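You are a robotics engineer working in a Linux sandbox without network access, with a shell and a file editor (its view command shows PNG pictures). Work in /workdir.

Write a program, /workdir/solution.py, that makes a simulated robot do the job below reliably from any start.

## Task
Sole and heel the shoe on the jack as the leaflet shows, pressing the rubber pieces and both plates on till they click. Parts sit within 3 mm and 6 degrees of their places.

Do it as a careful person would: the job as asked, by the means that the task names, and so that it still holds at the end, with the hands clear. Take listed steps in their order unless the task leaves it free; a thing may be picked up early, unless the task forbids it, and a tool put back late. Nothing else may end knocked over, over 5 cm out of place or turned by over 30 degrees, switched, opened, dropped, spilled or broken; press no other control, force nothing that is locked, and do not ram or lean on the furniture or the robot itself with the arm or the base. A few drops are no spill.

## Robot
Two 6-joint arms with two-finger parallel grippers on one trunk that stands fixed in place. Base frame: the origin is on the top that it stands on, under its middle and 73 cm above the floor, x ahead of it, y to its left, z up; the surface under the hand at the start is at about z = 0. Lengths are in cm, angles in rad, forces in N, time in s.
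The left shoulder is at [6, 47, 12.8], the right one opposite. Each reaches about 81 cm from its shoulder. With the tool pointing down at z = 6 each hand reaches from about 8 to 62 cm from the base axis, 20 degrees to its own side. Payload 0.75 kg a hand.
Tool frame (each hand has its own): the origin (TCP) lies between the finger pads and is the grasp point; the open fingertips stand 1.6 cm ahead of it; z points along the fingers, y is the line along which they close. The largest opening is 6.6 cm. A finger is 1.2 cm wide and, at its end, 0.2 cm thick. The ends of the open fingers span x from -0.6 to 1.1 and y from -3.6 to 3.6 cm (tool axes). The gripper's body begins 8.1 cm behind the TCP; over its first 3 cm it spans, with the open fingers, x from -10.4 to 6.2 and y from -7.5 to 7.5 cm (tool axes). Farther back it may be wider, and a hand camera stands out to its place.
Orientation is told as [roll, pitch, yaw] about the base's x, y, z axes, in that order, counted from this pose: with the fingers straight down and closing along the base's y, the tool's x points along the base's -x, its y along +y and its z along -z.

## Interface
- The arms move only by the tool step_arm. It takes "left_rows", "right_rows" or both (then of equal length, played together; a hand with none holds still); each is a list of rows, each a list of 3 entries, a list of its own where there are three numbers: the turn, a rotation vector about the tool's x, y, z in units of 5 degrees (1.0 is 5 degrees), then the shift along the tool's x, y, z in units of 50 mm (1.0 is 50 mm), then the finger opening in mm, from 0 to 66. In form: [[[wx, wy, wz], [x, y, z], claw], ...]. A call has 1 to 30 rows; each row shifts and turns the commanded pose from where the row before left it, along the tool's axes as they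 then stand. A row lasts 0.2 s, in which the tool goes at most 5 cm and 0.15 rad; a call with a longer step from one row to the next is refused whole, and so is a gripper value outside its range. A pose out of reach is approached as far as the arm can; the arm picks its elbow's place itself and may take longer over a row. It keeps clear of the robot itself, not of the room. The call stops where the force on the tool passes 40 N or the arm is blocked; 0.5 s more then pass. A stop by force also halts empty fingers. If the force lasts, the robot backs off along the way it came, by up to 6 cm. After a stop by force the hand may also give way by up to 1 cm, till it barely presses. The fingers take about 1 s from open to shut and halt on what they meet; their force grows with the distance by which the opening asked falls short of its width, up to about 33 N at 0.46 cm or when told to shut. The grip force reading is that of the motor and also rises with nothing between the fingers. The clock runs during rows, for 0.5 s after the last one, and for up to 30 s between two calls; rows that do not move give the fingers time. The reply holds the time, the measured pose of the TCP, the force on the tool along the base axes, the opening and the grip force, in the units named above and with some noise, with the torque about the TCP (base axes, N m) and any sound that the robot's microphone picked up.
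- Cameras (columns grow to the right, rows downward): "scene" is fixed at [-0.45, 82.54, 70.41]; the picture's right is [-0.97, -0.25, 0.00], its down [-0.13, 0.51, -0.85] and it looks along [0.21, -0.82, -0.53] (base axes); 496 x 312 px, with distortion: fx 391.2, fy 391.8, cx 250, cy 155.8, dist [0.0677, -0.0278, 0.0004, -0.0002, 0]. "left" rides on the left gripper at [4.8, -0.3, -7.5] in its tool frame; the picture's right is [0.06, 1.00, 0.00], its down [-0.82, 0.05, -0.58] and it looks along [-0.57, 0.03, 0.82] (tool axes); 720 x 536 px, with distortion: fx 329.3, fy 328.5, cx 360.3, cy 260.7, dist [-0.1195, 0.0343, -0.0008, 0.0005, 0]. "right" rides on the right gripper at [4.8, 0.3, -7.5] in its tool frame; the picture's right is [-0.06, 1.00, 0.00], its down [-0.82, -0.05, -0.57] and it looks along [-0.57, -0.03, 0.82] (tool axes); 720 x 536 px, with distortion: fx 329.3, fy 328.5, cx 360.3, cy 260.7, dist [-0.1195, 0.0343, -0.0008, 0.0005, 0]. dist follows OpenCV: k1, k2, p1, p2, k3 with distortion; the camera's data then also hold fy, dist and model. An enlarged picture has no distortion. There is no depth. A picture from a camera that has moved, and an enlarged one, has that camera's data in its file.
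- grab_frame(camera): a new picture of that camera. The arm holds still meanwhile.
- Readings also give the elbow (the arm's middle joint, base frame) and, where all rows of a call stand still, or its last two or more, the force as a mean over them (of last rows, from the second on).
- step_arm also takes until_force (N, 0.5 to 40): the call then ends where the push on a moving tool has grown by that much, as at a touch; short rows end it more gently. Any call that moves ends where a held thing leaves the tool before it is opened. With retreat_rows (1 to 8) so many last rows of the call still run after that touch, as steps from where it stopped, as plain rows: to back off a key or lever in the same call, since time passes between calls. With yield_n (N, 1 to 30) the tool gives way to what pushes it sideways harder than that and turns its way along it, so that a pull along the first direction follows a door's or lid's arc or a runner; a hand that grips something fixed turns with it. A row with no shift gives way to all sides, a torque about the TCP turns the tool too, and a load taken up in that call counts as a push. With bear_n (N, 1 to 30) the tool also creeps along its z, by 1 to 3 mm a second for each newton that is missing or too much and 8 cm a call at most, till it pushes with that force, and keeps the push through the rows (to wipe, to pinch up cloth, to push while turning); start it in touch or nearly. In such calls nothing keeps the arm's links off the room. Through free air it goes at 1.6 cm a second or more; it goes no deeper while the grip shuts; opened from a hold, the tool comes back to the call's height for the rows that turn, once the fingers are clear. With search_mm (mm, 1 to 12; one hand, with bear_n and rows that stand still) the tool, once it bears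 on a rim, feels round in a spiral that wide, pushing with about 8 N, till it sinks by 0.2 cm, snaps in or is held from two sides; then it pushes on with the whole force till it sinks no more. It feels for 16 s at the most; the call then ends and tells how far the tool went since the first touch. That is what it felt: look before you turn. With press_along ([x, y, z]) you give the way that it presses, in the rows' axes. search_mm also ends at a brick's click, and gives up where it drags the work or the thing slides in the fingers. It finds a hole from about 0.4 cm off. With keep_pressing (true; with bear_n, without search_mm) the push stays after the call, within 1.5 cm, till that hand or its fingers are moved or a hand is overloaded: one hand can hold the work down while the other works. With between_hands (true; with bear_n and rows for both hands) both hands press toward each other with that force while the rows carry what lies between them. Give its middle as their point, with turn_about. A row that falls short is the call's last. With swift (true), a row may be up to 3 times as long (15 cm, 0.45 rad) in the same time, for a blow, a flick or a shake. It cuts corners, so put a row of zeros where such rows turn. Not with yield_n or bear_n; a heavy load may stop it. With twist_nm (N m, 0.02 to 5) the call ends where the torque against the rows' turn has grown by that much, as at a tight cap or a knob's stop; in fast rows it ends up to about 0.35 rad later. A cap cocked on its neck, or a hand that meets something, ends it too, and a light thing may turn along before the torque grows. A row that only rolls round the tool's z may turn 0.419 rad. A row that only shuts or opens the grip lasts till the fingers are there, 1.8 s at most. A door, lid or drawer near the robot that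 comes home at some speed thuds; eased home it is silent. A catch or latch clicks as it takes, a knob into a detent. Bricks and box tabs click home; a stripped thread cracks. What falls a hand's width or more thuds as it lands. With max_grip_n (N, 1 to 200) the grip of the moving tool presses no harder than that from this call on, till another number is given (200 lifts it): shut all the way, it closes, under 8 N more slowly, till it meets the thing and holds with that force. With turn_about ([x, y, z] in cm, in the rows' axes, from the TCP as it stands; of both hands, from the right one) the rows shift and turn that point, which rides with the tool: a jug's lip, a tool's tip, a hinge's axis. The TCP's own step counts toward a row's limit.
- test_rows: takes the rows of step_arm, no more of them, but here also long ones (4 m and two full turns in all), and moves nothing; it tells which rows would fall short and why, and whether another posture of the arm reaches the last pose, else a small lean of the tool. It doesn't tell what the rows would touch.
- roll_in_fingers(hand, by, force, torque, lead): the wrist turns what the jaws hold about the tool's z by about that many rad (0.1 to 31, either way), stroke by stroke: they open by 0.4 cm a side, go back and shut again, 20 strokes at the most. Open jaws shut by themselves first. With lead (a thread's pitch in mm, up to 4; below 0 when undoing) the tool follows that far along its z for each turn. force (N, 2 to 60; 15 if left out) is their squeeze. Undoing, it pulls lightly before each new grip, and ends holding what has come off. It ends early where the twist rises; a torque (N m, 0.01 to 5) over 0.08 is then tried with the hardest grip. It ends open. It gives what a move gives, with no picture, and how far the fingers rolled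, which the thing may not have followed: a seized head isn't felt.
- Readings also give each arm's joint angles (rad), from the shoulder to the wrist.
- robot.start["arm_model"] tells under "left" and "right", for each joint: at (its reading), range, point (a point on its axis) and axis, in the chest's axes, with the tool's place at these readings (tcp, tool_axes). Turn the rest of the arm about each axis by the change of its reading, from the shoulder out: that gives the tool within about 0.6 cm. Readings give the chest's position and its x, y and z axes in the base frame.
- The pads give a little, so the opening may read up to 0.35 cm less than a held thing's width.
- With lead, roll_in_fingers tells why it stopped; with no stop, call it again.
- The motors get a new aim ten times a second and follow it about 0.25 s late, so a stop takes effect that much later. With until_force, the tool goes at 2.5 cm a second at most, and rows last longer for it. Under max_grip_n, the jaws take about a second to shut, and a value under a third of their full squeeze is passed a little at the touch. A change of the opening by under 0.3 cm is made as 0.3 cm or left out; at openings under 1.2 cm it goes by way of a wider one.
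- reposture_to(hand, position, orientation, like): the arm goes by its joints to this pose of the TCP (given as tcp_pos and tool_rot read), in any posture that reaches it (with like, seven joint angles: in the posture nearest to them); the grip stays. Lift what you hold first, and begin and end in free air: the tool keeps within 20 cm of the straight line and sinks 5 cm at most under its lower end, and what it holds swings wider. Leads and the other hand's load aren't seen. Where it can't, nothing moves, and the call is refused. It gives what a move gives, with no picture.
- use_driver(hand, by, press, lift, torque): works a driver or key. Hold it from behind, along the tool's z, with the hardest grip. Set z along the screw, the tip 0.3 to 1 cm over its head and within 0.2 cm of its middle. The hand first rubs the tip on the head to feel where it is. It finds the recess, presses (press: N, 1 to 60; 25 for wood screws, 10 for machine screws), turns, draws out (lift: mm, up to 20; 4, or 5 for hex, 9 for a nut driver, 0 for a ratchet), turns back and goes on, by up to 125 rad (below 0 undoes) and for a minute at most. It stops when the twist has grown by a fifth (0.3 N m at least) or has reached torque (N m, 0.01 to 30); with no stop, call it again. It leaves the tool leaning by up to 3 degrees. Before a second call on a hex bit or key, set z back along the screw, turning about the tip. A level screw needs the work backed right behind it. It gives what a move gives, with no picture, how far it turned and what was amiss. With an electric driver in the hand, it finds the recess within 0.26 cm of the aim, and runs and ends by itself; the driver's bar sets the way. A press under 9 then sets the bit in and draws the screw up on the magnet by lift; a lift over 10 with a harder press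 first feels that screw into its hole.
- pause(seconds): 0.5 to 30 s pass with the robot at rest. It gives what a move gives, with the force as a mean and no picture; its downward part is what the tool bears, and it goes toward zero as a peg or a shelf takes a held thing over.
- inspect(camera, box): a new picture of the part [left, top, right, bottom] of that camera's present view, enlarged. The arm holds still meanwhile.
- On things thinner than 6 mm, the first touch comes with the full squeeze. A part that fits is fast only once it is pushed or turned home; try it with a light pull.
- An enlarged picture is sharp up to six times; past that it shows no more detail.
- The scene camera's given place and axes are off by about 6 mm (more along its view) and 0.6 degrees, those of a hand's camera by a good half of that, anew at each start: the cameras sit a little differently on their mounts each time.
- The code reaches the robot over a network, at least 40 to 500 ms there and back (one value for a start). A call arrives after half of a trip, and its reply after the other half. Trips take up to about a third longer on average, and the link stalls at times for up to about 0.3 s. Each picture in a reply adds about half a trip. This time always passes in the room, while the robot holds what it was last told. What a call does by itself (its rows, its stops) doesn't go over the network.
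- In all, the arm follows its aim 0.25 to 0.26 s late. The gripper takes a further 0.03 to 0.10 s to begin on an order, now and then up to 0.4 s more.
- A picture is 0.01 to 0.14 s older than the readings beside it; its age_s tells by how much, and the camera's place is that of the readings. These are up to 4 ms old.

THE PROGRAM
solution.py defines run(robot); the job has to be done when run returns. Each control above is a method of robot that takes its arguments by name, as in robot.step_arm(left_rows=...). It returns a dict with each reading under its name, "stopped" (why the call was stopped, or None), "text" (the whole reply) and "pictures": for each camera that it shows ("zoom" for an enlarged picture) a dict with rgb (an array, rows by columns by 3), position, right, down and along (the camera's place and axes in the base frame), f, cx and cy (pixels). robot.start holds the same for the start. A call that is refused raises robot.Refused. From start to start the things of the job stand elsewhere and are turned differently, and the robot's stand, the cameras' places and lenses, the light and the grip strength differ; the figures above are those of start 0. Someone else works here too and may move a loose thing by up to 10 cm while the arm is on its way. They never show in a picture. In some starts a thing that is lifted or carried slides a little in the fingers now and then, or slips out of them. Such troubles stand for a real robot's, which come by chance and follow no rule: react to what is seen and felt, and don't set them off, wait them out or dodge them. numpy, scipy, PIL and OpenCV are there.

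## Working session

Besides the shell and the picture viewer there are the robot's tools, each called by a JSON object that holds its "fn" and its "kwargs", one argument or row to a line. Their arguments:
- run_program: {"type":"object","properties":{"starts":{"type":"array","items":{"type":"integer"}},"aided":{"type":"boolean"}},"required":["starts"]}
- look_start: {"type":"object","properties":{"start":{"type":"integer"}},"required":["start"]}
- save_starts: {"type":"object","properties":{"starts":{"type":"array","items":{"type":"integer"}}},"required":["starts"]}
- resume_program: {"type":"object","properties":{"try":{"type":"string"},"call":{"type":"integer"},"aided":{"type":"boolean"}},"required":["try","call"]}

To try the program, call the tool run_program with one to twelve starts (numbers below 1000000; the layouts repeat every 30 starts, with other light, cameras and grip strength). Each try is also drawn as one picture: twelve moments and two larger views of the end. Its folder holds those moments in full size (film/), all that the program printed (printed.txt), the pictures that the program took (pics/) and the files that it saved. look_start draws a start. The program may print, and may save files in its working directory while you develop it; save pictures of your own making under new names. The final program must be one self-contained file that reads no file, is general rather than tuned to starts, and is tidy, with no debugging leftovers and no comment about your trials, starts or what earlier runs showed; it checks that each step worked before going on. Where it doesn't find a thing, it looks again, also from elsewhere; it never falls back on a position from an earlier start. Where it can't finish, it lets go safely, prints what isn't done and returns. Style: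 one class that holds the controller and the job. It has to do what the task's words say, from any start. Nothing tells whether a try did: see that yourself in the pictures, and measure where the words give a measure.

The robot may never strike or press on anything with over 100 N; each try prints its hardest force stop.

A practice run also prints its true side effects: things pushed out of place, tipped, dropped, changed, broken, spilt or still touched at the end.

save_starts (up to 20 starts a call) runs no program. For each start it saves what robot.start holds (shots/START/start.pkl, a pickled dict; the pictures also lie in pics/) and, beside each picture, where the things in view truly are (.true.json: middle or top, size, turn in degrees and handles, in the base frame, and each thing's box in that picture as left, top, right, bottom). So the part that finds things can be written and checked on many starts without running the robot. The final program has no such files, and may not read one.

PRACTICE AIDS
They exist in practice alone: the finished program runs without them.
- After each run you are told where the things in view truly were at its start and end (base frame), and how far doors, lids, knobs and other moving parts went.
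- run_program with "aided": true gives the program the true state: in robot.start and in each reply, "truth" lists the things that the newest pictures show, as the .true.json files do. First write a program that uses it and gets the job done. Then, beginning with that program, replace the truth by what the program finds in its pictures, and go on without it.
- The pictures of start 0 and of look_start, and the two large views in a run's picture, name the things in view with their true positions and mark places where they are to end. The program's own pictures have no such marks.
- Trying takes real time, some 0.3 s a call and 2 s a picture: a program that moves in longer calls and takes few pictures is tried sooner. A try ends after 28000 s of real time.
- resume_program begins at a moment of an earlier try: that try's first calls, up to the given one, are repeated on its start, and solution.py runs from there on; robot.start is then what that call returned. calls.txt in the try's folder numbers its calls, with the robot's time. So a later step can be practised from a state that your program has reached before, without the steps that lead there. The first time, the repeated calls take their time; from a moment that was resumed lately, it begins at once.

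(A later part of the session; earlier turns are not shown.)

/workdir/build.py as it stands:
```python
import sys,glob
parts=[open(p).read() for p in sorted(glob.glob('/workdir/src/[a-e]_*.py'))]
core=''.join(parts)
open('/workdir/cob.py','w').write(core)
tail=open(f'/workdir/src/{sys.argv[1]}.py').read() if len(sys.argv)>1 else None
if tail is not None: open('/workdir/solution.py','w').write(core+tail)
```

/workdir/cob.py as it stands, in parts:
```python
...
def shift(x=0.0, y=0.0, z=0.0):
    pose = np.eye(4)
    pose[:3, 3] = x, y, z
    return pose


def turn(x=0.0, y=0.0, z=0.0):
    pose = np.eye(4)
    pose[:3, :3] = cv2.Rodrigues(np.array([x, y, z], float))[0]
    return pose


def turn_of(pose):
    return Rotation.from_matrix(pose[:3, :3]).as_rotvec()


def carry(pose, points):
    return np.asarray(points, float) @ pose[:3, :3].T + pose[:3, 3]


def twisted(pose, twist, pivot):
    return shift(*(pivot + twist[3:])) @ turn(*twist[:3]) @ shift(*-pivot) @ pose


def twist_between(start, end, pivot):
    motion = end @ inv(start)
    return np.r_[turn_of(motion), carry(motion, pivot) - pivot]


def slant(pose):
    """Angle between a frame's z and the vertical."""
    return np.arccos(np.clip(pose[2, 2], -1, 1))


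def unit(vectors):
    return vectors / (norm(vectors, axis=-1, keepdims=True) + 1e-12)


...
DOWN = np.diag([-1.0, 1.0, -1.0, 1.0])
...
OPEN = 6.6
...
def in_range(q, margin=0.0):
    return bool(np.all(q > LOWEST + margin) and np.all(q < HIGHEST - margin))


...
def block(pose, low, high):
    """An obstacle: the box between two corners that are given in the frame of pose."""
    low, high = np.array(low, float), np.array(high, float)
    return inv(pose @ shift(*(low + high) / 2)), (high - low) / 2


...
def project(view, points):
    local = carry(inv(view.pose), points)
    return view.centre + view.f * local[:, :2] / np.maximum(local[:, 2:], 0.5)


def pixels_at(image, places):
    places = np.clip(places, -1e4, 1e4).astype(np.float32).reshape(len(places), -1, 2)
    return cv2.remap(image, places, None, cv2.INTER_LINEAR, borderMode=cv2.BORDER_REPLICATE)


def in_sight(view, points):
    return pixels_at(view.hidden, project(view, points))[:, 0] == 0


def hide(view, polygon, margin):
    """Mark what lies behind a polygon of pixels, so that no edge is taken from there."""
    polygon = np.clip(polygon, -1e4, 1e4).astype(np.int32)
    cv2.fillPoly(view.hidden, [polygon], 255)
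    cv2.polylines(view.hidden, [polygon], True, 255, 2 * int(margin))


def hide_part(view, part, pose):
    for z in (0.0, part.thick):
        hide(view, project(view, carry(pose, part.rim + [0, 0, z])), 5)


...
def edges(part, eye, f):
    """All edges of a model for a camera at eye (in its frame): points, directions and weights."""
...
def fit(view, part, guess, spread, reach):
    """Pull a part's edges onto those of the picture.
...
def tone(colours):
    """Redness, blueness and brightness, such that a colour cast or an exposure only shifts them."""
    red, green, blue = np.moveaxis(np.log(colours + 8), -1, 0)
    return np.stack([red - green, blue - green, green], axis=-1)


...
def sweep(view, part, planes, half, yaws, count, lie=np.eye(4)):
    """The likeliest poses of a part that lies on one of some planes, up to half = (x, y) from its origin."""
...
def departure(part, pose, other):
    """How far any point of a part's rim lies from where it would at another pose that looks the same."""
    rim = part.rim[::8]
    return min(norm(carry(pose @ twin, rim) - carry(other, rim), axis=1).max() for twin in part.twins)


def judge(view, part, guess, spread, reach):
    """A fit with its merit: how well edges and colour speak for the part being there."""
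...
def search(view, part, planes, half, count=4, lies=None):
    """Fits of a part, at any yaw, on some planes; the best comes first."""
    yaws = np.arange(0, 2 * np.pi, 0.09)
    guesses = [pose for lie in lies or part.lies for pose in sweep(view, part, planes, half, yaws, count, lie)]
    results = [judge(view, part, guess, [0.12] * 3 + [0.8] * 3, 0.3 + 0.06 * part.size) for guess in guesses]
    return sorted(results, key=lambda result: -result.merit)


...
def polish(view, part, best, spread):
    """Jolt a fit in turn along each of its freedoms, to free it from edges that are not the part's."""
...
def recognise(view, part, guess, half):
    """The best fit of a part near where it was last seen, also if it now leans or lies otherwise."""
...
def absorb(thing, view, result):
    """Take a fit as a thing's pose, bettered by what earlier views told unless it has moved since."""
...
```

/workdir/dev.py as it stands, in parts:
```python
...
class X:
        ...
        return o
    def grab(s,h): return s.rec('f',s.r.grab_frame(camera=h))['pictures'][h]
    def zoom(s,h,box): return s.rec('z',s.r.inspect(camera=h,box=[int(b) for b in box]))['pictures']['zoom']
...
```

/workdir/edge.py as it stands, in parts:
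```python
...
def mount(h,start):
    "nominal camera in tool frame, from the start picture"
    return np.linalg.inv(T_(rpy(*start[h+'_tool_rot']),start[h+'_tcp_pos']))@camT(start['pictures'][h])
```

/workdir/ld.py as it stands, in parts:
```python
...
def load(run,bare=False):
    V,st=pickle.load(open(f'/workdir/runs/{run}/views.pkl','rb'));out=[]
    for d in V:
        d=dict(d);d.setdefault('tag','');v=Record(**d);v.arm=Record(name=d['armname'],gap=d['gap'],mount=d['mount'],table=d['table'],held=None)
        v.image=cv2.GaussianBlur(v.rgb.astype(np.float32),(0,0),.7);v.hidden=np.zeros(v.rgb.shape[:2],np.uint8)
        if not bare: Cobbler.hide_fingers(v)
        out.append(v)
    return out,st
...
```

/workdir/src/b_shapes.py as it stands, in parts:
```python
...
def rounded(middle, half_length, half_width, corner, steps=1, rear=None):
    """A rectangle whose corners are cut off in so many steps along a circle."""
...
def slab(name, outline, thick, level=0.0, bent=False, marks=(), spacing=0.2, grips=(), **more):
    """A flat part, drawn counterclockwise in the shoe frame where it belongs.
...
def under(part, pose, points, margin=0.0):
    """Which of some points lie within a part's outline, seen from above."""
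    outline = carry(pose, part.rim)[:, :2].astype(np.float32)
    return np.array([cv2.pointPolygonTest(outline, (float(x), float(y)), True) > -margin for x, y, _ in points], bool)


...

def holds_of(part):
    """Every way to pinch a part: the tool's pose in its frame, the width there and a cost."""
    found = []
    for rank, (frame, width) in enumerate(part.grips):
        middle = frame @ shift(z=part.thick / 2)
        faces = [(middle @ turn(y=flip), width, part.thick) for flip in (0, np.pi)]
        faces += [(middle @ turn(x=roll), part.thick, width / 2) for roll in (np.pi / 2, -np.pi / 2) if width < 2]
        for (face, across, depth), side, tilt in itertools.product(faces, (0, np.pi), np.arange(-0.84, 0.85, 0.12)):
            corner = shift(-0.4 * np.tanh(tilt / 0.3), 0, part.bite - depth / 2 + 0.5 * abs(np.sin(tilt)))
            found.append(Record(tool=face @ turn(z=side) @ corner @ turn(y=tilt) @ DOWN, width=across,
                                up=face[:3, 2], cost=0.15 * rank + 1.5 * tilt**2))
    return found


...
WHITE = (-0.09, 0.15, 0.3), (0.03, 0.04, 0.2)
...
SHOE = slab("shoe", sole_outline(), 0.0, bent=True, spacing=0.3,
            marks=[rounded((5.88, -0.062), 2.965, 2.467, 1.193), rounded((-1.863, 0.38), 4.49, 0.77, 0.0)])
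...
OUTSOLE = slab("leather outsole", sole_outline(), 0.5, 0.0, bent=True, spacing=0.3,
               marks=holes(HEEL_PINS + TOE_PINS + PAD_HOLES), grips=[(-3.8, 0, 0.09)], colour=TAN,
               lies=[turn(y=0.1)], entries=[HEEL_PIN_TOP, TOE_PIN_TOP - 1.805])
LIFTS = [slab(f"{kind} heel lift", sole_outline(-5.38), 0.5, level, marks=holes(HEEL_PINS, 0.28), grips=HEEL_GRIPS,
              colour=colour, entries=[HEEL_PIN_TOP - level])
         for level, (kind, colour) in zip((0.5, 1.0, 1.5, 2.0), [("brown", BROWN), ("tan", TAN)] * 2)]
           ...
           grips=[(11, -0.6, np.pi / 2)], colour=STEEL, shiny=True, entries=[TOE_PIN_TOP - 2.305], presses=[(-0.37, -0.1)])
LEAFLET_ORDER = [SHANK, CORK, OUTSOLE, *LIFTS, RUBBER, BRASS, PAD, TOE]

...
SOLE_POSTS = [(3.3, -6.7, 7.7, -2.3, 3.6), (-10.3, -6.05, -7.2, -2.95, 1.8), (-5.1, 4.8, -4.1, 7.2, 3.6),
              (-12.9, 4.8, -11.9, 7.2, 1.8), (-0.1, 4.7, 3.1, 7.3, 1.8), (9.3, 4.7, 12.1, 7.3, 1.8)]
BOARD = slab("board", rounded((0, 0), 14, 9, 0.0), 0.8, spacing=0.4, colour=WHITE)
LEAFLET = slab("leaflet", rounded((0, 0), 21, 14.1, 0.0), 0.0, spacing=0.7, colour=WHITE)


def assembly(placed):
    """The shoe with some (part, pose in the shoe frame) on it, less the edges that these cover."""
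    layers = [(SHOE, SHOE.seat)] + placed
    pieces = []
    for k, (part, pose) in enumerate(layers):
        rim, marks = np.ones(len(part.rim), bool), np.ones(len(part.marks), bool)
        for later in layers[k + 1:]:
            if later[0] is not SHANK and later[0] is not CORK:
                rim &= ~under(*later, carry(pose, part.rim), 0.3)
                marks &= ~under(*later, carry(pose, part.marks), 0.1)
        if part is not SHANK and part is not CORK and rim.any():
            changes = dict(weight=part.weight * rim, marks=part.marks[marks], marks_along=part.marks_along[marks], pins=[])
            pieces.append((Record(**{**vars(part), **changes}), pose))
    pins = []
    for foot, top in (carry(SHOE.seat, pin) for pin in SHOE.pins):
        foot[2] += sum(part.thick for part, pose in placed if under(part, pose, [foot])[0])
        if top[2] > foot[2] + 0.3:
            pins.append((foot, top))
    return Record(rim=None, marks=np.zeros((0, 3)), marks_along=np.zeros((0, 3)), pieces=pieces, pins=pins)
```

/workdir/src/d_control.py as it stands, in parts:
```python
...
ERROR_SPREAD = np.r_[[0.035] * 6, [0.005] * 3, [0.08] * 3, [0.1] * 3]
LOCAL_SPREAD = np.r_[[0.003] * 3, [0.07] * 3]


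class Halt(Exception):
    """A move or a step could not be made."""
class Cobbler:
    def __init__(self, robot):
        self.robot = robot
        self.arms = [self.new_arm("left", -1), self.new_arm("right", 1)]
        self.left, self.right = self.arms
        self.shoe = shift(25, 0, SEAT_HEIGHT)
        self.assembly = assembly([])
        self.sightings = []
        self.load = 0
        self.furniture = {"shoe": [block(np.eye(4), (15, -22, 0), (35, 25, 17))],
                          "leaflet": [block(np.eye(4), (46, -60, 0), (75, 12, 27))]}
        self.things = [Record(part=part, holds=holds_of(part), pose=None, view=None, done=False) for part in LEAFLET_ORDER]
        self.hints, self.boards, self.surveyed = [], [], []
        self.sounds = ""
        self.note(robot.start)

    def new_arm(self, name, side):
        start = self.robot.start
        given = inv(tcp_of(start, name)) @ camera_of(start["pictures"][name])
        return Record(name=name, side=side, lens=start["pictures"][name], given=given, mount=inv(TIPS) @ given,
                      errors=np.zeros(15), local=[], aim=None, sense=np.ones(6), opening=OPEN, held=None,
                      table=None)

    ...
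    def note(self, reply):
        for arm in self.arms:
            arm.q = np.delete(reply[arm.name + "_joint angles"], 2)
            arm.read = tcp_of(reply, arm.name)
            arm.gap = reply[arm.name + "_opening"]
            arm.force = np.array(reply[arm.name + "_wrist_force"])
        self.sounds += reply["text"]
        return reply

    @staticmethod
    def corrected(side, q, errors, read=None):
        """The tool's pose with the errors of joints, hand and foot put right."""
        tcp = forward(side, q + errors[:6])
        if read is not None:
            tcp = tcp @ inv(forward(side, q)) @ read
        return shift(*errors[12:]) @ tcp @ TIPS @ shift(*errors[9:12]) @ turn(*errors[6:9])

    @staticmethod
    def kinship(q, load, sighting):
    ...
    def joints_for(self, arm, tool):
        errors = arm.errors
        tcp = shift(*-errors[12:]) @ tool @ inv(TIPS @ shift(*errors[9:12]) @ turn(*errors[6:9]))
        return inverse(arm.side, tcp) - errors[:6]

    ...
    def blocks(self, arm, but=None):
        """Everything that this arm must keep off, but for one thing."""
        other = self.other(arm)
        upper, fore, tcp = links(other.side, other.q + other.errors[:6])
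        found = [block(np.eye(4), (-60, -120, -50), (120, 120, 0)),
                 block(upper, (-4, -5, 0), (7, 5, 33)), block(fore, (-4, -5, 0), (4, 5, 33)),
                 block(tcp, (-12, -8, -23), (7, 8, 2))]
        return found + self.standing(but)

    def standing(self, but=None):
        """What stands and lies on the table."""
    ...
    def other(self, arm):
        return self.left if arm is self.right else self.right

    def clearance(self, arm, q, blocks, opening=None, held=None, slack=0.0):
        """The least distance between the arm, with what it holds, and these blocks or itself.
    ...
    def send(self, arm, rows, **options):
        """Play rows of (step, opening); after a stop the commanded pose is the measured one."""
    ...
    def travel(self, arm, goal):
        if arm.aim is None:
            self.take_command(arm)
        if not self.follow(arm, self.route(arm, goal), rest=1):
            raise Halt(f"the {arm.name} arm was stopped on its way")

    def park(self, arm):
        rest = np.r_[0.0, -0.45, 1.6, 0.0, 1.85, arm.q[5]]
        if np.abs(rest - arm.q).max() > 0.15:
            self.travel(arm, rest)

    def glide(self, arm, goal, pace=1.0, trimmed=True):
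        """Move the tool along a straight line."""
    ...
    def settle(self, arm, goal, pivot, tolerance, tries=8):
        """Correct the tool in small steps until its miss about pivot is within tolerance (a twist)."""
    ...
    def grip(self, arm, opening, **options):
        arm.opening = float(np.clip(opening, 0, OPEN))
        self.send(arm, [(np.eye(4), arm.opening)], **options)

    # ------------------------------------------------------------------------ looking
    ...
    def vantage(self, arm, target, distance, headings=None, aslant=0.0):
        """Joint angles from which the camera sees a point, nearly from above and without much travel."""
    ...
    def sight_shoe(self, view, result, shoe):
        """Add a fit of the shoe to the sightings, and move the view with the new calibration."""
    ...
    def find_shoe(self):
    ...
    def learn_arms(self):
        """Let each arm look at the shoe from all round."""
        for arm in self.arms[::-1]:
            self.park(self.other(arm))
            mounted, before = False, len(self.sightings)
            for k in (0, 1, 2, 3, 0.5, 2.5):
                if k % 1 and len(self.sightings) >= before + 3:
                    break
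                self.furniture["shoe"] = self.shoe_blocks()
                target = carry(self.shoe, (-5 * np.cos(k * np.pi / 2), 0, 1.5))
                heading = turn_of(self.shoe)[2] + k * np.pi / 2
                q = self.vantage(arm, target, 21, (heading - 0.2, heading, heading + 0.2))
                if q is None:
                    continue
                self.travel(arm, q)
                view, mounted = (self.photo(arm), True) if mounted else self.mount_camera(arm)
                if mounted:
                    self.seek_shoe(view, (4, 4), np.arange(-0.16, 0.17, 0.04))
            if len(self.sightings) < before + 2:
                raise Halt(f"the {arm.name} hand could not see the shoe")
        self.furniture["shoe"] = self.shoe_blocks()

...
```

View /workdir/v/a.png

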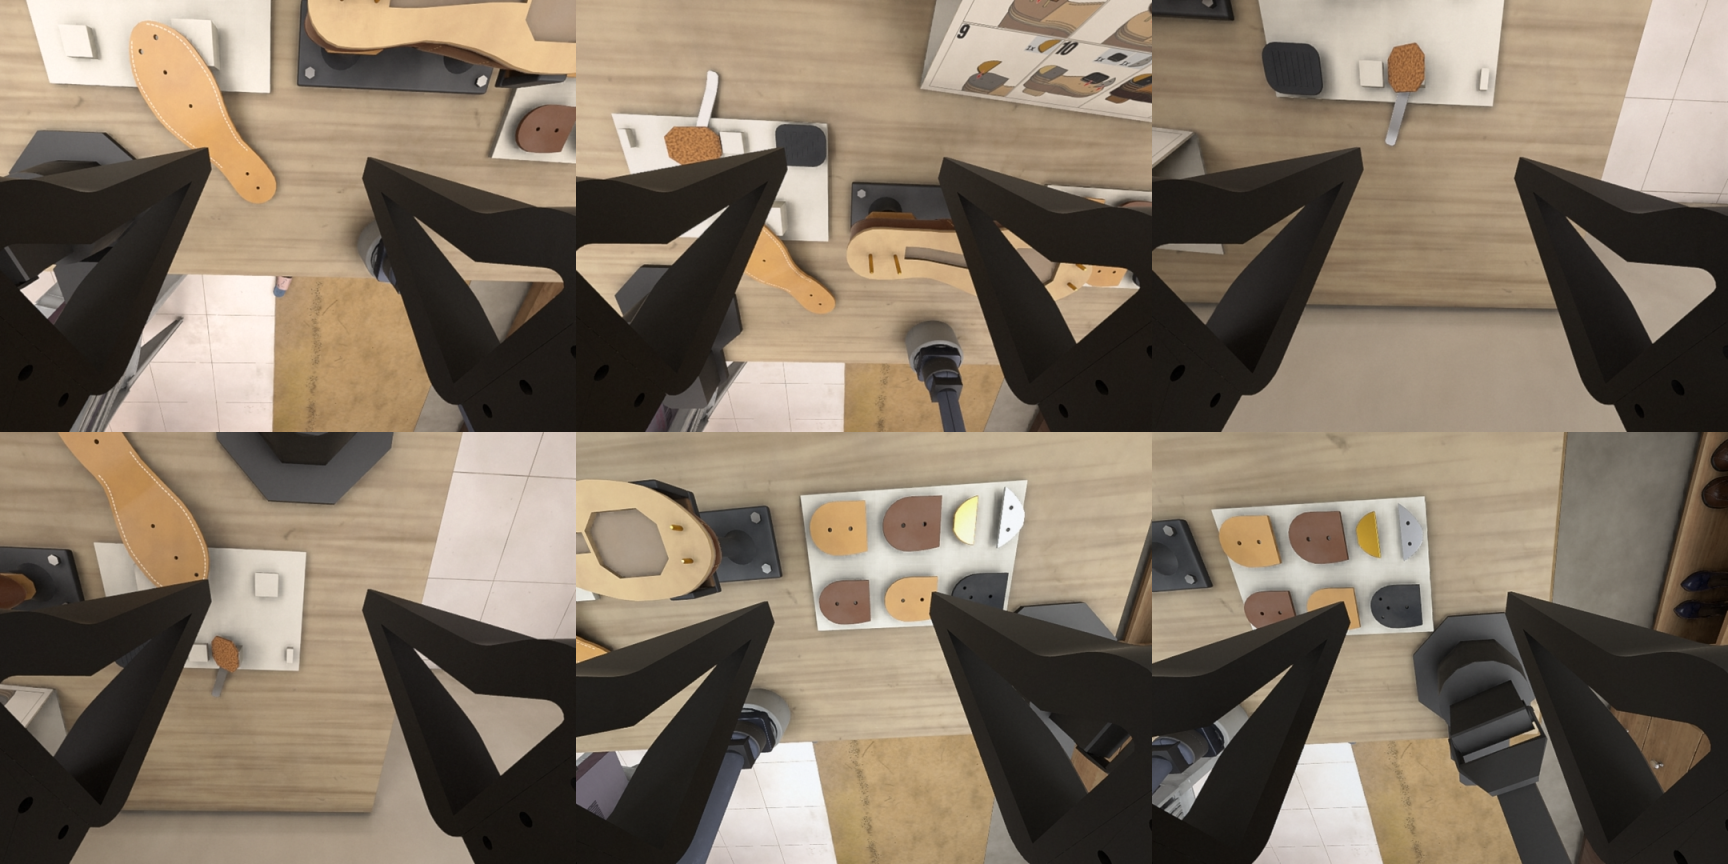

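```bash
cd /workdir; python - <<'E'
import re
p='src/b_shapes.py';s=open(p).read()
s=s.replace('''LEAFLET = slab("leaflet", rounded((0, 0), 21, 14.1, 0.0), 0.0, spacing=0.7, colour=WHITE)
''','''POSTS = Record(rim=None, marks=np.zeros((0, 3)), marks_along=np.zeros((0, 3)), pins=[], pieces=[
    (post, post.seat) for post in (slab("post", [(a, b), (c, b), (c, d), (a, d)], 0.0, top) for a, b, c, d, top in SOLE_POSTS)])
LEAFLET = slab("leaflet", rounded((0, 0), 21, 14.1, 0.0), 0.0, spacing=0.7)
LEAFLET_FACE = shift(0, -4.82, 13.25) @ turn(x=np.radians(70))
''')
open(p,'w').write(s)
p='src/d_control.py';s=open(p).read()
s=s.replace('''        self.things = [Record(part=part, holds=holds_of(part), pose=None, view=None, done=False) for part in LEAFLET_ORDER]
        self.hints, self.boards, self.surveyed = [], [], []
''','''        self.things = [Record(part=part, holds=holds_of(part), pose=None, view=None, done=False) for part in LEAFLET_ORDER]
        self.placed, self.hints, self.screens = [], [], []
        self.spots = list(SPOTS)
''')
s=s.replace('''LOCAL_SPREAD = np.r_[[0.003] * 3, [0.07] * 3]
''','''LOCAL_SPREAD = np.r_[[0.003] * 3, [0.07] * 3]
SPOTS = [(18, 18), (40, 14), (42, 40), (22, 44), (26, -20), (26, -42),
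         (30, 28), (40, -2), (13, 2), (13, -16), (36, -30), (32, 54), (10, 30), (48, 26)]
''')
s=s.replace('''    @staticmethod
    def hide_fingers(view):''','''    def imagine(self, arm, tool):
        """What the camera would have in sight with the tool at this pose."""
        view = Record(arm=arm, tool=tool, pose=tool @ arm.mount, f=0.9 * arm.lens["f"],
                      centre=np.array([arm.lens["cx"], arm.lens["cy"]]),
                      hidden=np.zeros(arm.lens["rgb"].shape[:2], np.uint8))
        self.hide_fingers(view)
        if arm.held is not None:
            hide_part(view, arm.held.part, tool @ arm.held.pose)
        return view

    @staticmethod
    def hide_fingers(view):''')
s=s.replace('''        self.furniture["shoe"] = self.shoe_blocks()

    def shoe_blocks''','''        self.furniture["shoe"] = self.shoe_blocks()

    def shoe_blocks''')
open(p,'w').write(s)
E
cat > src/e_job.py <<'E'

    # ------------------------------------------------------------------------ finding the things

    def go_look(self, arm, target, distance, headings=None, aslant=0.0):
        """Bring a hand's camera to look at a point; false if it cannot get there."""
        self.park(self.other(arm))
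        q = self.vantage(arm, np.array(target, float), distance, headings, aslant)
        if q is not None:
            self.grip(arm, OPEN)
            self.travel(arm, q)
        return q is not None

    def find_leaflet(self):
        stands = [shift(x, -22) @ turn(z=yaw) for x in np.arange(45, 69, 3) for yaw in np.arange(-2.0, -1.1, 0.14)]
        for y in (-26, -12, -38):
            if self.go_look(self.right, (46, y, 9), 42, (0.0,), 0.8):
                view = self.photo(self.right)
                guesses = sweep(view, LEAFLET, [stand @ LEAFLET_FACE for stand in stands], (26, 0.5), (0.0,), 5)
                best = max((fit(view, LEAFLET, guess, [0.01, 0.01, 0.1, 2.5, 2.5, 0.3], 1.5) for guess in guesses),
                           key=lambda result: result.support * min(result.seen, 0.6))
                self.say("leaflet", best.support, best.seen, (best.pose @ inv(LEAFLET_FACE))[:3, 3], np.degrees(turn_of(best.pose @ inv(LEAFLET_FACE))))
                if best.support > 0.55 and best.seen > 0.3:
                    self.furniture["leaflet"] = [block(best.pose, (-21.5, -14.5, -10), (21.5, 14.5, 0.5))]
                    self.screens.append(carry(best.pose, LEAFLET.rim))
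                    return

    def table_view(self, arm, around=None):
        """A picture in which the shoe, its jack and the leaflet are blanked out."""
        view = self.photo(arm, around)
        top = carry(self.shoe @ SHOE.seat, SHOE.rim[::4])
        for screen in self.screens + [np.vstack([top, top * [1, 1, 0] + [0, 0, 1.5]])]:
            if carry(inv(view.pose), screen)[:, 2].min() > 1:
                hide(view, cv2.convexHull(project(view, screen).astype(np.float32))[:, 0], 3)
        return view

    def survey(self, spots):
        """Look down at some places of the table, and keep what may be parts as hints."""
        views = []
        for spot in spots:
            for arm in self.arms if spot[1] > 0 else self.arms[::-1]:
                if self.go_look(arm, (*spot, 1.0), 34, (0.0, np.pi)):
                    views.append((spot, self.table_view(arm)))
                    break
        grid = np.array([(x, y, 0.0) for x in range(8, 50, 2) for y in range(-56, 58, 2)])
        for arm in self.arms:
            tones = [tone(pixels_at(view.image, project(view, grid))[in_sight(view, grid), 0])
                     for _, view in views if view.arm is arm]
            if arm.table is None and tones:
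                arm.table = np.median(np.vstack(tones), axis=0)
        kinds = {thing.part.name: thing.part for thing in self.things if not thing.done}
        for spot, view in views:
            view.table = view.arm.table
            for part in kinds.values():
                self.hints += [Record(part=part, pose=result.pose, merit=result.merit)
                               for result in search(view, part, [shift(*spot, 1.2)], (22, 22)) if result.merit > 0.35]
        self.assign()
        return views

    def assign(self):
        """Give each thing that is missing the best hint that no other thing accounts for."""
        def accounts_for(thing, hint):
            inner = carry(hint.pose, hint.part.inner)
            if thing.part.name == hint.part.name and hint.part is not OUTSOLE:
                return norm(thing.pose[:2, 3] - hint.pose[:2, 3]) < 2.5 or under(thing.part, thing.pose, inner).mean() > 0.3
            return under(thing.part, thing.pose, inner, 0.3).mean() > 0.7 and (hint.merit < 0.7 or hint.part in LIFTS)

        for hint in sorted(self.hints, key=lambda hint: -hint.merit - 0.3 * (hint.part is OUTSOLE)):
            known = [thing for thing in self.things if thing.pose is not None]
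            wanted = [thing for thing in self.things if thing.pose is None and thing.part.name == hint.part.name]
            if wanted and not any(accounts_for(thing, hint) for thing in known):
                wanted[0].pose, wanted[0].view = hint.pose, None
                self.say("assign", hint.part.name, "%.2f" % hint.merit, hint.pose[:3, 3], "%.0f" % np.degrees(slant(hint.pose)))

    def find_boards(self, views):
        """The boards that the parts lie on, with their posts, are things to keep clear of."""
        results = [result for spot, view in views for result in search(view, BOARD, [shift(*spot)], (22, 22))]
        boards, self.furniture["boards"] = [], []
        for result in sorted(results, key=lambda result: -result.merit):
            if result.merit > 0.45 and all(norm(result.pose[:3, 3] - board[:3, 3]) > 17.5 for board in boards):
                boards.append(shift(*result.pose[:2, 3]) @ turn(z=np.arctan2(result.pose[1, 0], result.pose[0, 0])))
                self.say("board", result.merit, result.pose[:3, 3])
        for board in boards[:2]:
            self.furniture["boards"].append(block(board, (-14, -9, 0), (14, 9, BOARD.thick)))
            ways = [board, board @ turn(z=np.pi)]
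            fits = [[fit(view, POSTS, way, [0.01, 0.01, 0.03, 0.3, 0.3, 0.2], 0.5) for _, view in views] for way in ways]
            merits = [sum(one.support * one.seen for one in way) / (0.3 + sum(one.seen for one in way)) for way in fits]
            self.say("posts", merits)
            if max(merits) > 0.3:
                self.furniture["boards"] += [block(ways[np.argmax(merits)], (a, b, 0), (c, d, top))
                                             for a, b, c, d, top in SOLE_POSTS]

    def forget(self, thing):
        """A thing is not, or no longer, where it was thought to be."""
        self.hints = [hint for hint in self.hints if hint.part.name != thing.part.name
                      or norm(hint.pose[:2, 3] - thing.pose[:2, 3]) > 2.5]
        thing.pose = thing.view = None

    def seek(self, thing):
        """Look the table over until there is a hint of a thing."""
        for _ in SPOTS:
            self.assign()
            if thing.pose is not None:
                return
            self.spots = self.spots[1:] + self.spots[:1]
            self.survey(self.spots[-1:])
        raise Halt(f"the {thing.part.name} was not found")

    def examine(self, arm, thing, half):
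        """Measure a thing on the table from where the hand is; false if it is not seen there."""
        part = thing.part
        margin = half * unit(part.rim * [1, 1, 0])
        view = self.table_view(arm, carry(thing.pose, part.rim + margin))
        result = recognise(view, part, thing.pose, half)
        self.say("examine", view.n, part.name, "merit %.2f seen %.2f" % (result.merit, result.seen), result.pose[:3, 3], "slant %.1f" % np.degrees(slant(result.pose)))
        if result.merit > 0.42:
            absorb(thing, view, result)
            self.say("   now", thing.pose[:3, 3], "slant %.1f" % np.degrees(slant(thing.pose)), np.sqrt(np.diag(thing.doubt)))
        return result.merit > 0.42

    # ------------------------------------------------------------------------ taking a thing

    def seat_of(self, part):
        """A part's place in the shoe frame; one with pegs follows the part that has the holes for them."""
        for base, pose in self.placed[::-1]:
            if part.pegs and under(base, pose, [part.seat[:3, 3]])[0]:
                return pose @ inv(base.seat) @ part.seat
        return part.seat

    @staticmethod
    def strain(q):
        """A cost for a posture that is stretched or near the wrist's dead point."""
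        return 3 * max(1.15 - q[2], 0) ** 2 + 3 * max(0.55 - q[4], 0) ** 2 + 0.03 * q[3] ** 2

    def plan(self, thing, goals):
        """The best arm and hold to bring a thing to one of some poses, or None."""
        options = []
        for arm, hold in itertools.product(self.arms, thing.holds):
            tool = thing.pose @ hold.tool
            if (thing.pose[:3, :3] @ hold.up)[2] < 0.6 or tool[2, 2] > -0.6:
                continue
            start = self.joints_for(arm, tool)
            if not in_range(start, 0.08):
                continue
            for index, goal in enumerate(goals):
                if (goal[:3, :3] @ hold.up)[2] > 0.9:
                    end = self.joints_for(arm, shift(z=3) @ goal @ hold.tool)
                    if in_range(end, 0.08):
                        options.append(Record(arm=arm, hold=hold, goal=index, opening=min(hold.width + 1.0, OPEN),
                                              cost=hold.cost + self.strain(start) + self.strain(end)))
        blocks, best = self.standing(thing) + [TABLE], None
        for option in sorted(options, key=lambda option: option.cost):
            if best is not None and option.cost > best.cost:
                break
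            arm, hold, goal = option.arm, option.hold, goals[option.goal]
            lifted = shift(*0.45 * hold.up) @ hold.tool
            checks = [(thing.pose @ lifted, option.opening), (goal @ lifted, hold.width + 0.4),
                      (thing.pose @ hold.tool @ shift(z=-4), option.opening)]
            room = min(self.clearance(arm, self.joints_for(arm, tool), blocks, opening, slack=0.8) for tool, opening in checks)
            option.cost += 2 * max(1.2 - room, 0)
            if room > 0.85 and (best is None or option.cost < best.cost):
                best = option
        return best

    def approach(self, thing, goals):
        """Hover over a thing and measure it from two sides; gives the plan to take it, or None."""
        for _ in range(3):
            plan = self.plan(thing, goals())
            if plan is None:
                return None
            arm, before = plan.arm, thing.pose
            self.say("plan", thing.part.name, arm.name, "cost %.2f" % plan.cost, "tilt %.0f" % np.degrees(np.arccos(-(plan.hold.up @ plan.hold.tool[:3, 2]))), plan.hold.tool[:3, 3], "w", plan.hold.width)
            self.park(self.other(arm))
            arm.opening = OPEN
            blocks, seen = self.blocks(arm), 0
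            for side in (2.2, -2.2):
                stands = [self.joints_for(arm, thing.pose @ plan.hold.tool @ shift(0, side * share, -back))
                          for share, back in ((1, 5), (1, 8), (0, 5), (0, 8))]
                for q in stands:
                    if in_range(q) and self.clearance(arm, q, blocks, OPEN) > 1.0:
                        self.travel(arm, q)
                        seen += self.examine(arm, thing, 1.0 if seen else 2.5)
                        break
            if not seen:
                self.forget(thing)
                raise Halt(f"the {thing.part.name} is not where it was")
            again = self.plan(thing, goals())
            if again is not None and again.arm is arm and norm(
                    turn_of(inv(before @ plan.hold.tool) @ thing.pose @ again.hold.tool)) < 0.6:
                return again
        return None

    def pick(self, thing, plan):
        arm, hold = plan.arm, plan.hold

        def over(height):
            return thing.pose @ shift(*height * hold.up) @ hold.tool

        arm.opening = plan.opening
        self.travel(arm, self.joints_for(arm, over(thing.part.thick + 1.0)))
        before = thing.pose
        if not self.examine(arm, thing, 1.0) or departure(thing.part, thing.pose, before) > 1.5:
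            raise Halt(f"the {thing.part.name} has moved")
        thing.pose = min((thing.pose @ twin for twin in thing.part.twins), key=lambda pose: norm(pose - before))
        pivot = over(0)[:3, 3]
        miss = self.settle(arm, over(thing.part.thick + 0.4), pivot, [0.015] * 3 + [0.06, 0.06, 0.2])
        self.glide(arm, over(0))
        miss2 = self.settle(arm, over(0), pivot, [0.02] * 3 + [0.08, 0.08, 0.05], 3)
        tool = self.tool(arm)
        self.say("at part", miss, miss2, twist_between(tool, over(0), pivot), arm.force)
        self.grip(arm, 0.0)
        self.say("gripped", arm.gap, hold.width, twist_between(self.tool(arm), tool, pivot), arm.force)
        if not hold.width - 0.5 < arm.gap < hold.width + 0.35:
            self.grip(arm, plan.opening)
            self.glide(arm, over(3))
            thing.view = None
            raise Halt(f"the fingers missed the {thing.part.name}")
        # The closing fingers centre the part and set its sides along their pads.
        pinch = inv(tool) @ thing.pose @ hold.tool
        pinch = shift(pinch[0, 3], 0, pinch[2, 3]) @ turn(y=turn_of(pinch)[1])
        arm.held = Record(part=thing.part, pose=pinch @ inv(hold.tool), width=arm.gap,
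                          doubt=np.diag(np.square([0.03, 0.04, 0.04, 0.08, 0.05, 0.08])))
        lift = shift(*2.5 * thing.pose[:3, :3] @ hold.up)
        self.forget(thing)
        self.load += 1
        self.glide(arm, lift @ self.tool(arm))

    # ------------------------------------------------------------------------ setting it on the shoe

    def check_hold(self, view):
        """Measure how the held part sits in the fingers; gives how far it has slid."""
        arm, held = view.arm, view.arm.held
        if arm.gap < held.width - 0.4:
            raise Halt(f"the {held.part.name} has slipped out")
        own = Record(**{**vars(view), "pose": arm.mount})
        spread = [0.04, 0.08, 0.05, 0.2, 0.08, 0.15]
        result = judge(own, held.part, held.pose, spread, 0.15)
        if result.support < 0.75:
            result = polish(own, held.part, result, [0.05, 0.2, 0.05, 0.5, 0.1, 0.4])
        middle = result.pose[:3, 3]
        ray = middle - arm.mount[:3, 3]
        doubt = inv(result.information / 10 + np.diag([20.0] * 3 + [1.0] * 3)) + np.diag([0.008**2] * 3 + [0.0] * 3)
        doubt[3:, 3:] += np.outer(ray, ray) * 0.01**2
        miss = twist_between(held.pose, result.pose, middle)
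        known = held.doubt + np.diag(np.square([0.002, 0.005, 0.002, 0.02, 0.01, 0.01]))
        if miss @ inv(known + doubt) @ miss > 25:
            known = known + np.diag(np.square(spread))
        gain = known @ inv(known + doubt)
        before = held.pose
        if result.support > 0.4:
            held.pose, held.doubt = twisted(held.pose, gain @ miss, middle), known - gain @ known
        self.say("hold", view.n, "sup %.2f seen %.2f" % (result.support, result.seen), "miss", miss, "taken", gain @ miss)
        return departure(held.part, held.pose, before)

    def check_shoe(self, view):
        """Measure the shoe with what is on it; false if too little of it is seen."""
        result = fit(view, self.assembly, self.shoe, [0.015] * 3 + [0.3] * 3, 0.35)
        result = fit(view, self.assembly, result.pose, [0.015] * 3 + [0.3] * 3, 0.12)
        self.say("shoe", view.n, "sup %.2f seen %.2f" % (result.support, result.seen), twist_between(self.shoe, result.pose, view.tool[:3, 3]))
        if result.support > 0.5 and result.seen > 0.15:
            self.sight_shoe(view, result, result.pose)
            return True
        return False

    def take_aim(self, arm, seat):
        """One picture of both the held part and its place; gives how far the part has slid."""
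        part = arm.held.part
        place = carry(self.shoe @ seat, part.rim + 2.0 * unit(part.rim * [1, 1, 0]))
        view = self.photo(arm, np.vstack([place, carry(self.tool(arm) @ arm.held.pose, part.rim)]))
        slid = self.check_hold(view)
        hide_part(view, part, view.tool @ arm.held.pose)
        return slid, self.check_shoe(view)

    def lookouts(self, arm, seat, height):
        """Postures near the seat, the best first, in which the held part leaves its place in sight."""
        blocks, found = self.blocks(arm), []
        points, _, weight = edges(self.assembly, seat[:3, 3] + [0, 0, 12], 300.0)
        weight = weight * np.exp(-np.square(norm(points - seat[:3, 3], axis=1) / (2 + arm.held.part.size)))
        for x, y, z in itertools.product((-6, -3, 0, 3, 6), (-7, -3.5, 0, 3.5, 7), (0, 3)):
            tool = self.shoe @ shift(x, y, height + z) @ seat @ inv(arm.held.pose)
            q = self.joints_for(arm, tool)
            if in_range(q, 0.03):
                seen = in_sight(self.imagine(arm, tool), carry(self.shoe, points)) @ weight / weight.sum()
                found.append((0.035 * norm([x, y, z]) - seen, q))
        return (q for _, q in sorted(found, key=lambda entry: entry[0])
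                if self.clearance(arm, q, blocks, held=arm.held) > 1.0)

    def place(self, arm, thing, twin):
        part = thing.part
        seat = self.seat_of(part) @ twin

        def over(height):
            return self.shoe @ shift(z=height) @ seat @ inv(arm.held.pose)

        pivot = carry(self.shoe, seat[:3, 3])
        fine = [0.012, 0.012, 0.04 / part.size, 0.03, 0.03, 0.1]
        for q in itertools.islice(self.lookouts(arm, seat, part.entries[0] + 1.8), 3):
            self.travel(arm, q)
            if self.take_aim(arm, seat)[1]:
                break
        else:
            raise Halt("the shoe was not seen")
        self.glide(arm, over(part.entries[0] + 1.2), 2.5)
        for entry in part.entries:
            self.glide(arm, over(entry + 0.3))
            for _ in range(3):
                self.settle(arm, over(entry + 0.3), pivot, fine)
                self.take_aim(arm, seat)
                miss = twist_between(self.tool(arm), over(entry + 0.3), pivot)
                self.say("entry", entry, miss)
                if np.abs(miss / fine).max() < 2:
                    break
            self.settle(arm, over(entry + 0.3), pivot, fine)
            depth = max(entry - 0.6, 0.0)
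            self.glide(arm, over(depth))
            self.say("down", twist_between(self.tool(arm), over(depth), pivot), arm.force)
            self.take_aim(arm, seat)
            self.say("down", twist_between(self.tool(arm), over(depth), pivot), arm.force)
        if depth > 0:
            self.glide(arm, over(0.0))
            self.say("home", twist_between(self.tool(arm), over(0), pivot), arm.force)
        self.let_go(arm, thing)

    def let_go(self, arm, thing):
        thing.pose, thing.view = self.tool(arm) @ arm.held.pose, None
        self.grip(arm, arm.held.width + 0.8)
        arm.held = None
        self.load += 1
        self.glide(arm, shift(z=1.5) @ self.tool(arm))
        arm.opening = OPEN
        self.glide(arm, shift(z=2.5) @ self.tool(arm), 2.0)

    def inspect_seat(self, arm, thing):
        """How a part lies on the shoe, as a pose in the shoe frame."""
        part, seat = thing.part, self.seat_of(thing.part)
        view = self.photo(arm, carry(self.shoe @ seat, part.rim + 2.5 * unit(part.rim * [1, 1, 0])))
        result = polish(view, part, judge(view, part, self.shoe @ seat, [0.05] * 3 + [0.25] * 3, 0.3), [0.05] * 3 + [0.25] * 3)
        found = inv(view.tool) @ result.pose
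        hide_part(view, part, result.pose)
        self.check_shoe(view)
        found = inv(self.shoe) @ view.tool @ found
        self.say("seat", view.n, part.name, "sup %.2f merit %.2f" % (result.support, result.merit), twist_between(seat, found, seat[:3, 3]))
        return found

    def press(self, thing):
        """Press a part down with the shut fingertips until it clicks."""
        part = thing.part
        spot = carry(self.shoe @ self.seat_of(part), (*part.presses[0], part.thick))
        options = []
        for arm, yaw, tilt in itertools.product(self.arms, np.arange(12) * np.pi / 6, (0, -0.2, 0.2)):
            tool = shift(*spot) @ turn(z=yaw) @ turn(y=tilt) @ DOWN
            q = self.joints_for(arm, shift(z=2) @ tool)
            if in_range(q, 0.1):
                options.append((self.strain(q) + abs(tilt) + 0.02 * norm(q - arm.q), arm, tool, q))
        _, arm, tool, q = min(options, key=lambda option: option[0])
        self.park(self.other(arm))
        self.grip(arm, OPEN)
        self.travel(arm, q)
        self.inspect_seat(arm, thing)
        self.grip(arm, 0.0)
        self.settle(arm, shift(z=0.7) @ tool, spot, [0.03] * 3 + [0.08, 0.08, 0.2])
        self.sounds = ""
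        for depth in (0.0, 0.4, 0.8, 1.2, 1.6):
            moved = self.glide(arm, shift(z=-depth) @ tool)
            self.say("press", depth, twist_between(tool, self.tool(arm), spot), arm.force)
            if "click" in self.sounds or not moved:
                break
        self.glide(arm, shift(z=3) @ tool)
        self.grip(arm, OPEN)
        self.inspect_seat(arm, thing)

    def fit_on(self, thing):
        part = thing.part
        self.seek(thing)
        plan = self.approach(thing, lambda: [self.shoe @ self.seat_of(part) @ twin for twin in part.twins])
        if plan is None:
            raise Halt(f"there is no hold on the {part.name}")
        self.pick(thing, plan)
        self.place(plan.arm, thing, part.twins[plan.goal])
        found = self.inspect_seat(plan.arm, thing)
        if part.presses:
            self.press(thing)
        thing.done, thing.pose = True, self.shoe @ self.seat_of(part)
        self.placed.append((part, self.seat_of(part)))
        self.assembly = assembly(self.placed)

    def get_ready(self):
        self.find_shoe()
        self.learn_arms()
        self.find_leaflet()
        self.spots = SPOTS[6:] + SPOTS[:6]
        self.find_boards(self.survey(SPOTS[:6]))
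E
python - <<'E'
p='/workdir/src/d_control.py';s=open(p).read()
s=s.replace('''        found = [block(np.eye(4), (-60, -120, -50), (120, 120, 0)),
                 block(upper, (-4, -5, 0), (7, 5, 33)), block(fore''','''        found = [TABLE, block(upper, (-4, -5, 0), (7, 5, 33)), block(fore''')
s=s.replace('''SPOTS = [(18''','''TABLE = block(np.eye(4), (-60, -120, -50), (120, 120, 0))
SPOTS = [(18''')
s=s.replace('''        arm.opening = float(np.clip(opening, 0, OPEN))
        self.send(arm, [(np.eye(4), arm.opening)], **options)''','''        arm.opening = float(np.clip(opening, 0, OPEN))
        if abs(arm.opening - arm.gap) > 0.1:
            self.send(arm, [(np.eye(4), arm.opening)], **options)''')
open(p,'w').write(s)
E
cat > hook.py <<'E'
"""dev only: logging wrapper around the solution's class"""
import pickle,time,numpy as np,cv2,os,json,traceback,sys
np.set_printoptions(precision=3,suppress=True,linewidth=200)
def log(*a):
    with open('log.txt','a') as f: print(*a,file=f)
def pack(view):
    d=dict(vars(view));a=d.pop('arm');d['armname']=a.name;d['gap']=a.gap;d['mount']=a.mount;d['table']=a.table;d['held']=None if a.held is None else (a.held.part.name,a.held.pose)
    d['image']=None;d['hidden']=None
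    return d
class Spy:
    def __init__(s,robot): s._r=robot;s.calls=0;s.time=0;s.pic=None;s.truth=robot.start.get('truth');s.start=robot.start;s.Refused=robot.Refused;s.npic=0
    def __getattr__(s,n):
        f=getattr(s._r,n)
        def g(**k):
            s.calls+=1
            o=f(**k)
            s.time=o.get('time',s.time)
            if o.get('pictures'): s.pic=list(o['pictures'].values())[0];s.npic+=1
            if o.get('truth'): s.truth=o['truth']
            extra=[l for l in o['text'].split('\n') if not l.startswith(('time','left_','right_','chest')) and 'joints allow' not in l]
            if extra and n not in('inspect','grab_frame'): log(f'   [{s.calls} t={s.time}]',n,extra)
            return o
        return g
def shared(G):
    return {**{f'p{k}':p for k,p in enumerate(G['LEAFLET_ORDER'])},'shoe':G['SHOE'],'board':G['BOARD']}
def wrap(cls,G):
    class Dev(cls):
        def __init__(s,robot):
            s.views=[];s.t0=time.time();spy=Spy(robot)
            if 'left' in robot.start.get('pictures',{}) and robot.start['time']<.1: super().__init__(spy);s.resumed=False;return
            import glob
            src=open('/workdir/resume.txt').read().split()
            U=pickle.Unpickler(open(f'/workdir/runs/{src[0]}/ck_{src[1]}.pkl','rb'));S=shared(G)
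            U.persistent_load=lambda k:S.get(k)
            d=U.load();spy.calls=d.pop('calls');vars(s).update(d);s.robot=spy;s.resumed=True
            for t in s.things: t.holds=G['holds_of'](t.part)
            s.assembly=G['assembly'](s.placed);s.note(robot.start)
        def checkpoint(s,tag=''):
            s.note(s.robot.pause(seconds=.5)) if tag=='pause' else None
            d={k:v for k,v in vars(s).items() if k not in('robot','views','t0','assembly','resumed')};d['calls']=s.robot.calls
            ids={id(v):k for k,v in shared(G).items()};ids.update({id(t.holds):'x' for t in s.things});keep={id(a.lens['rgb']) for a in s.arms}
            P=pickle.Pickler(open(f'ck_{s.robot.calls}.pkl','wb'))
            P.persistent_id=lambda o:ids.get(id(o)) or ('x' if isinstance(o,np.ndarray) and o.size>100000 and id(o) not in keep else None)
            P.dump(d);s.say('CHECKPOINT',s.robot.calls,tag)
        def say(s,*a): log(f'[{s.robot.calls} t={s.robot.time:.0f} r={time.time()-s.t0:.0f}]',*a)
        def photo(s,*a,**k):
            v=super().photo(*a,**k);v.n=len(s.views);v.rgb=s.robot.pic['rgb'];v.truth=s.robot.truth;v.call=s.robot.calls
            d=pack(v);d['shoe']=s.shoe;d['placed']=[([id(q) for q in G['LEAFLET_ORDER']].index(id(p)),m) for p,m in s.placed];d['things']=[t.pose for t in s.things];s.views.append(d);return v
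        def fit_on(s,thing):
            s.checkpoint(thing.part.name);return super().fit_on(thing)
        def save(s):
            st=dict(shoe=s.shoe,arms=[{k:v for k,v in vars(a).items() if k not in('held','local')} for a in s.arms],sightings=[{**vars(x),'arm':x.arm.name} for x in s.sightings])
            pickle.dump((s.views,st),open('views.pkl','wb'))
    return Dev
E
cat > src/x_first.py <<'E'


import sys; sys.path.insert(0,'/workdir')
import hook,traceback
def run(robot):
    c=hook.wrap(Cobbler,globals())(robot)
    try:
        if not c.resumed: c.get_ready()
        for t in c.things[:4]:
            if not t.done: c.fit_on(t)
        c.checkpoint('end')
    except Exception: hook.log(traceback.format_exc());print('failed')
    finally: c.save()
E
grep -n "in LIFTS" src/e_job.py; sed -i 's/hint.part in LIFTS/hint.part.colour is thing.part.colour/' src/e_job.py; python build.py x_first; python -c "import cob"
```

```text
65:            return under(thing.part, thing.pose, inner, 0.3).mean() > 0.7 and (hint.merit < 0.7 or hint.part in LIFTS)
```

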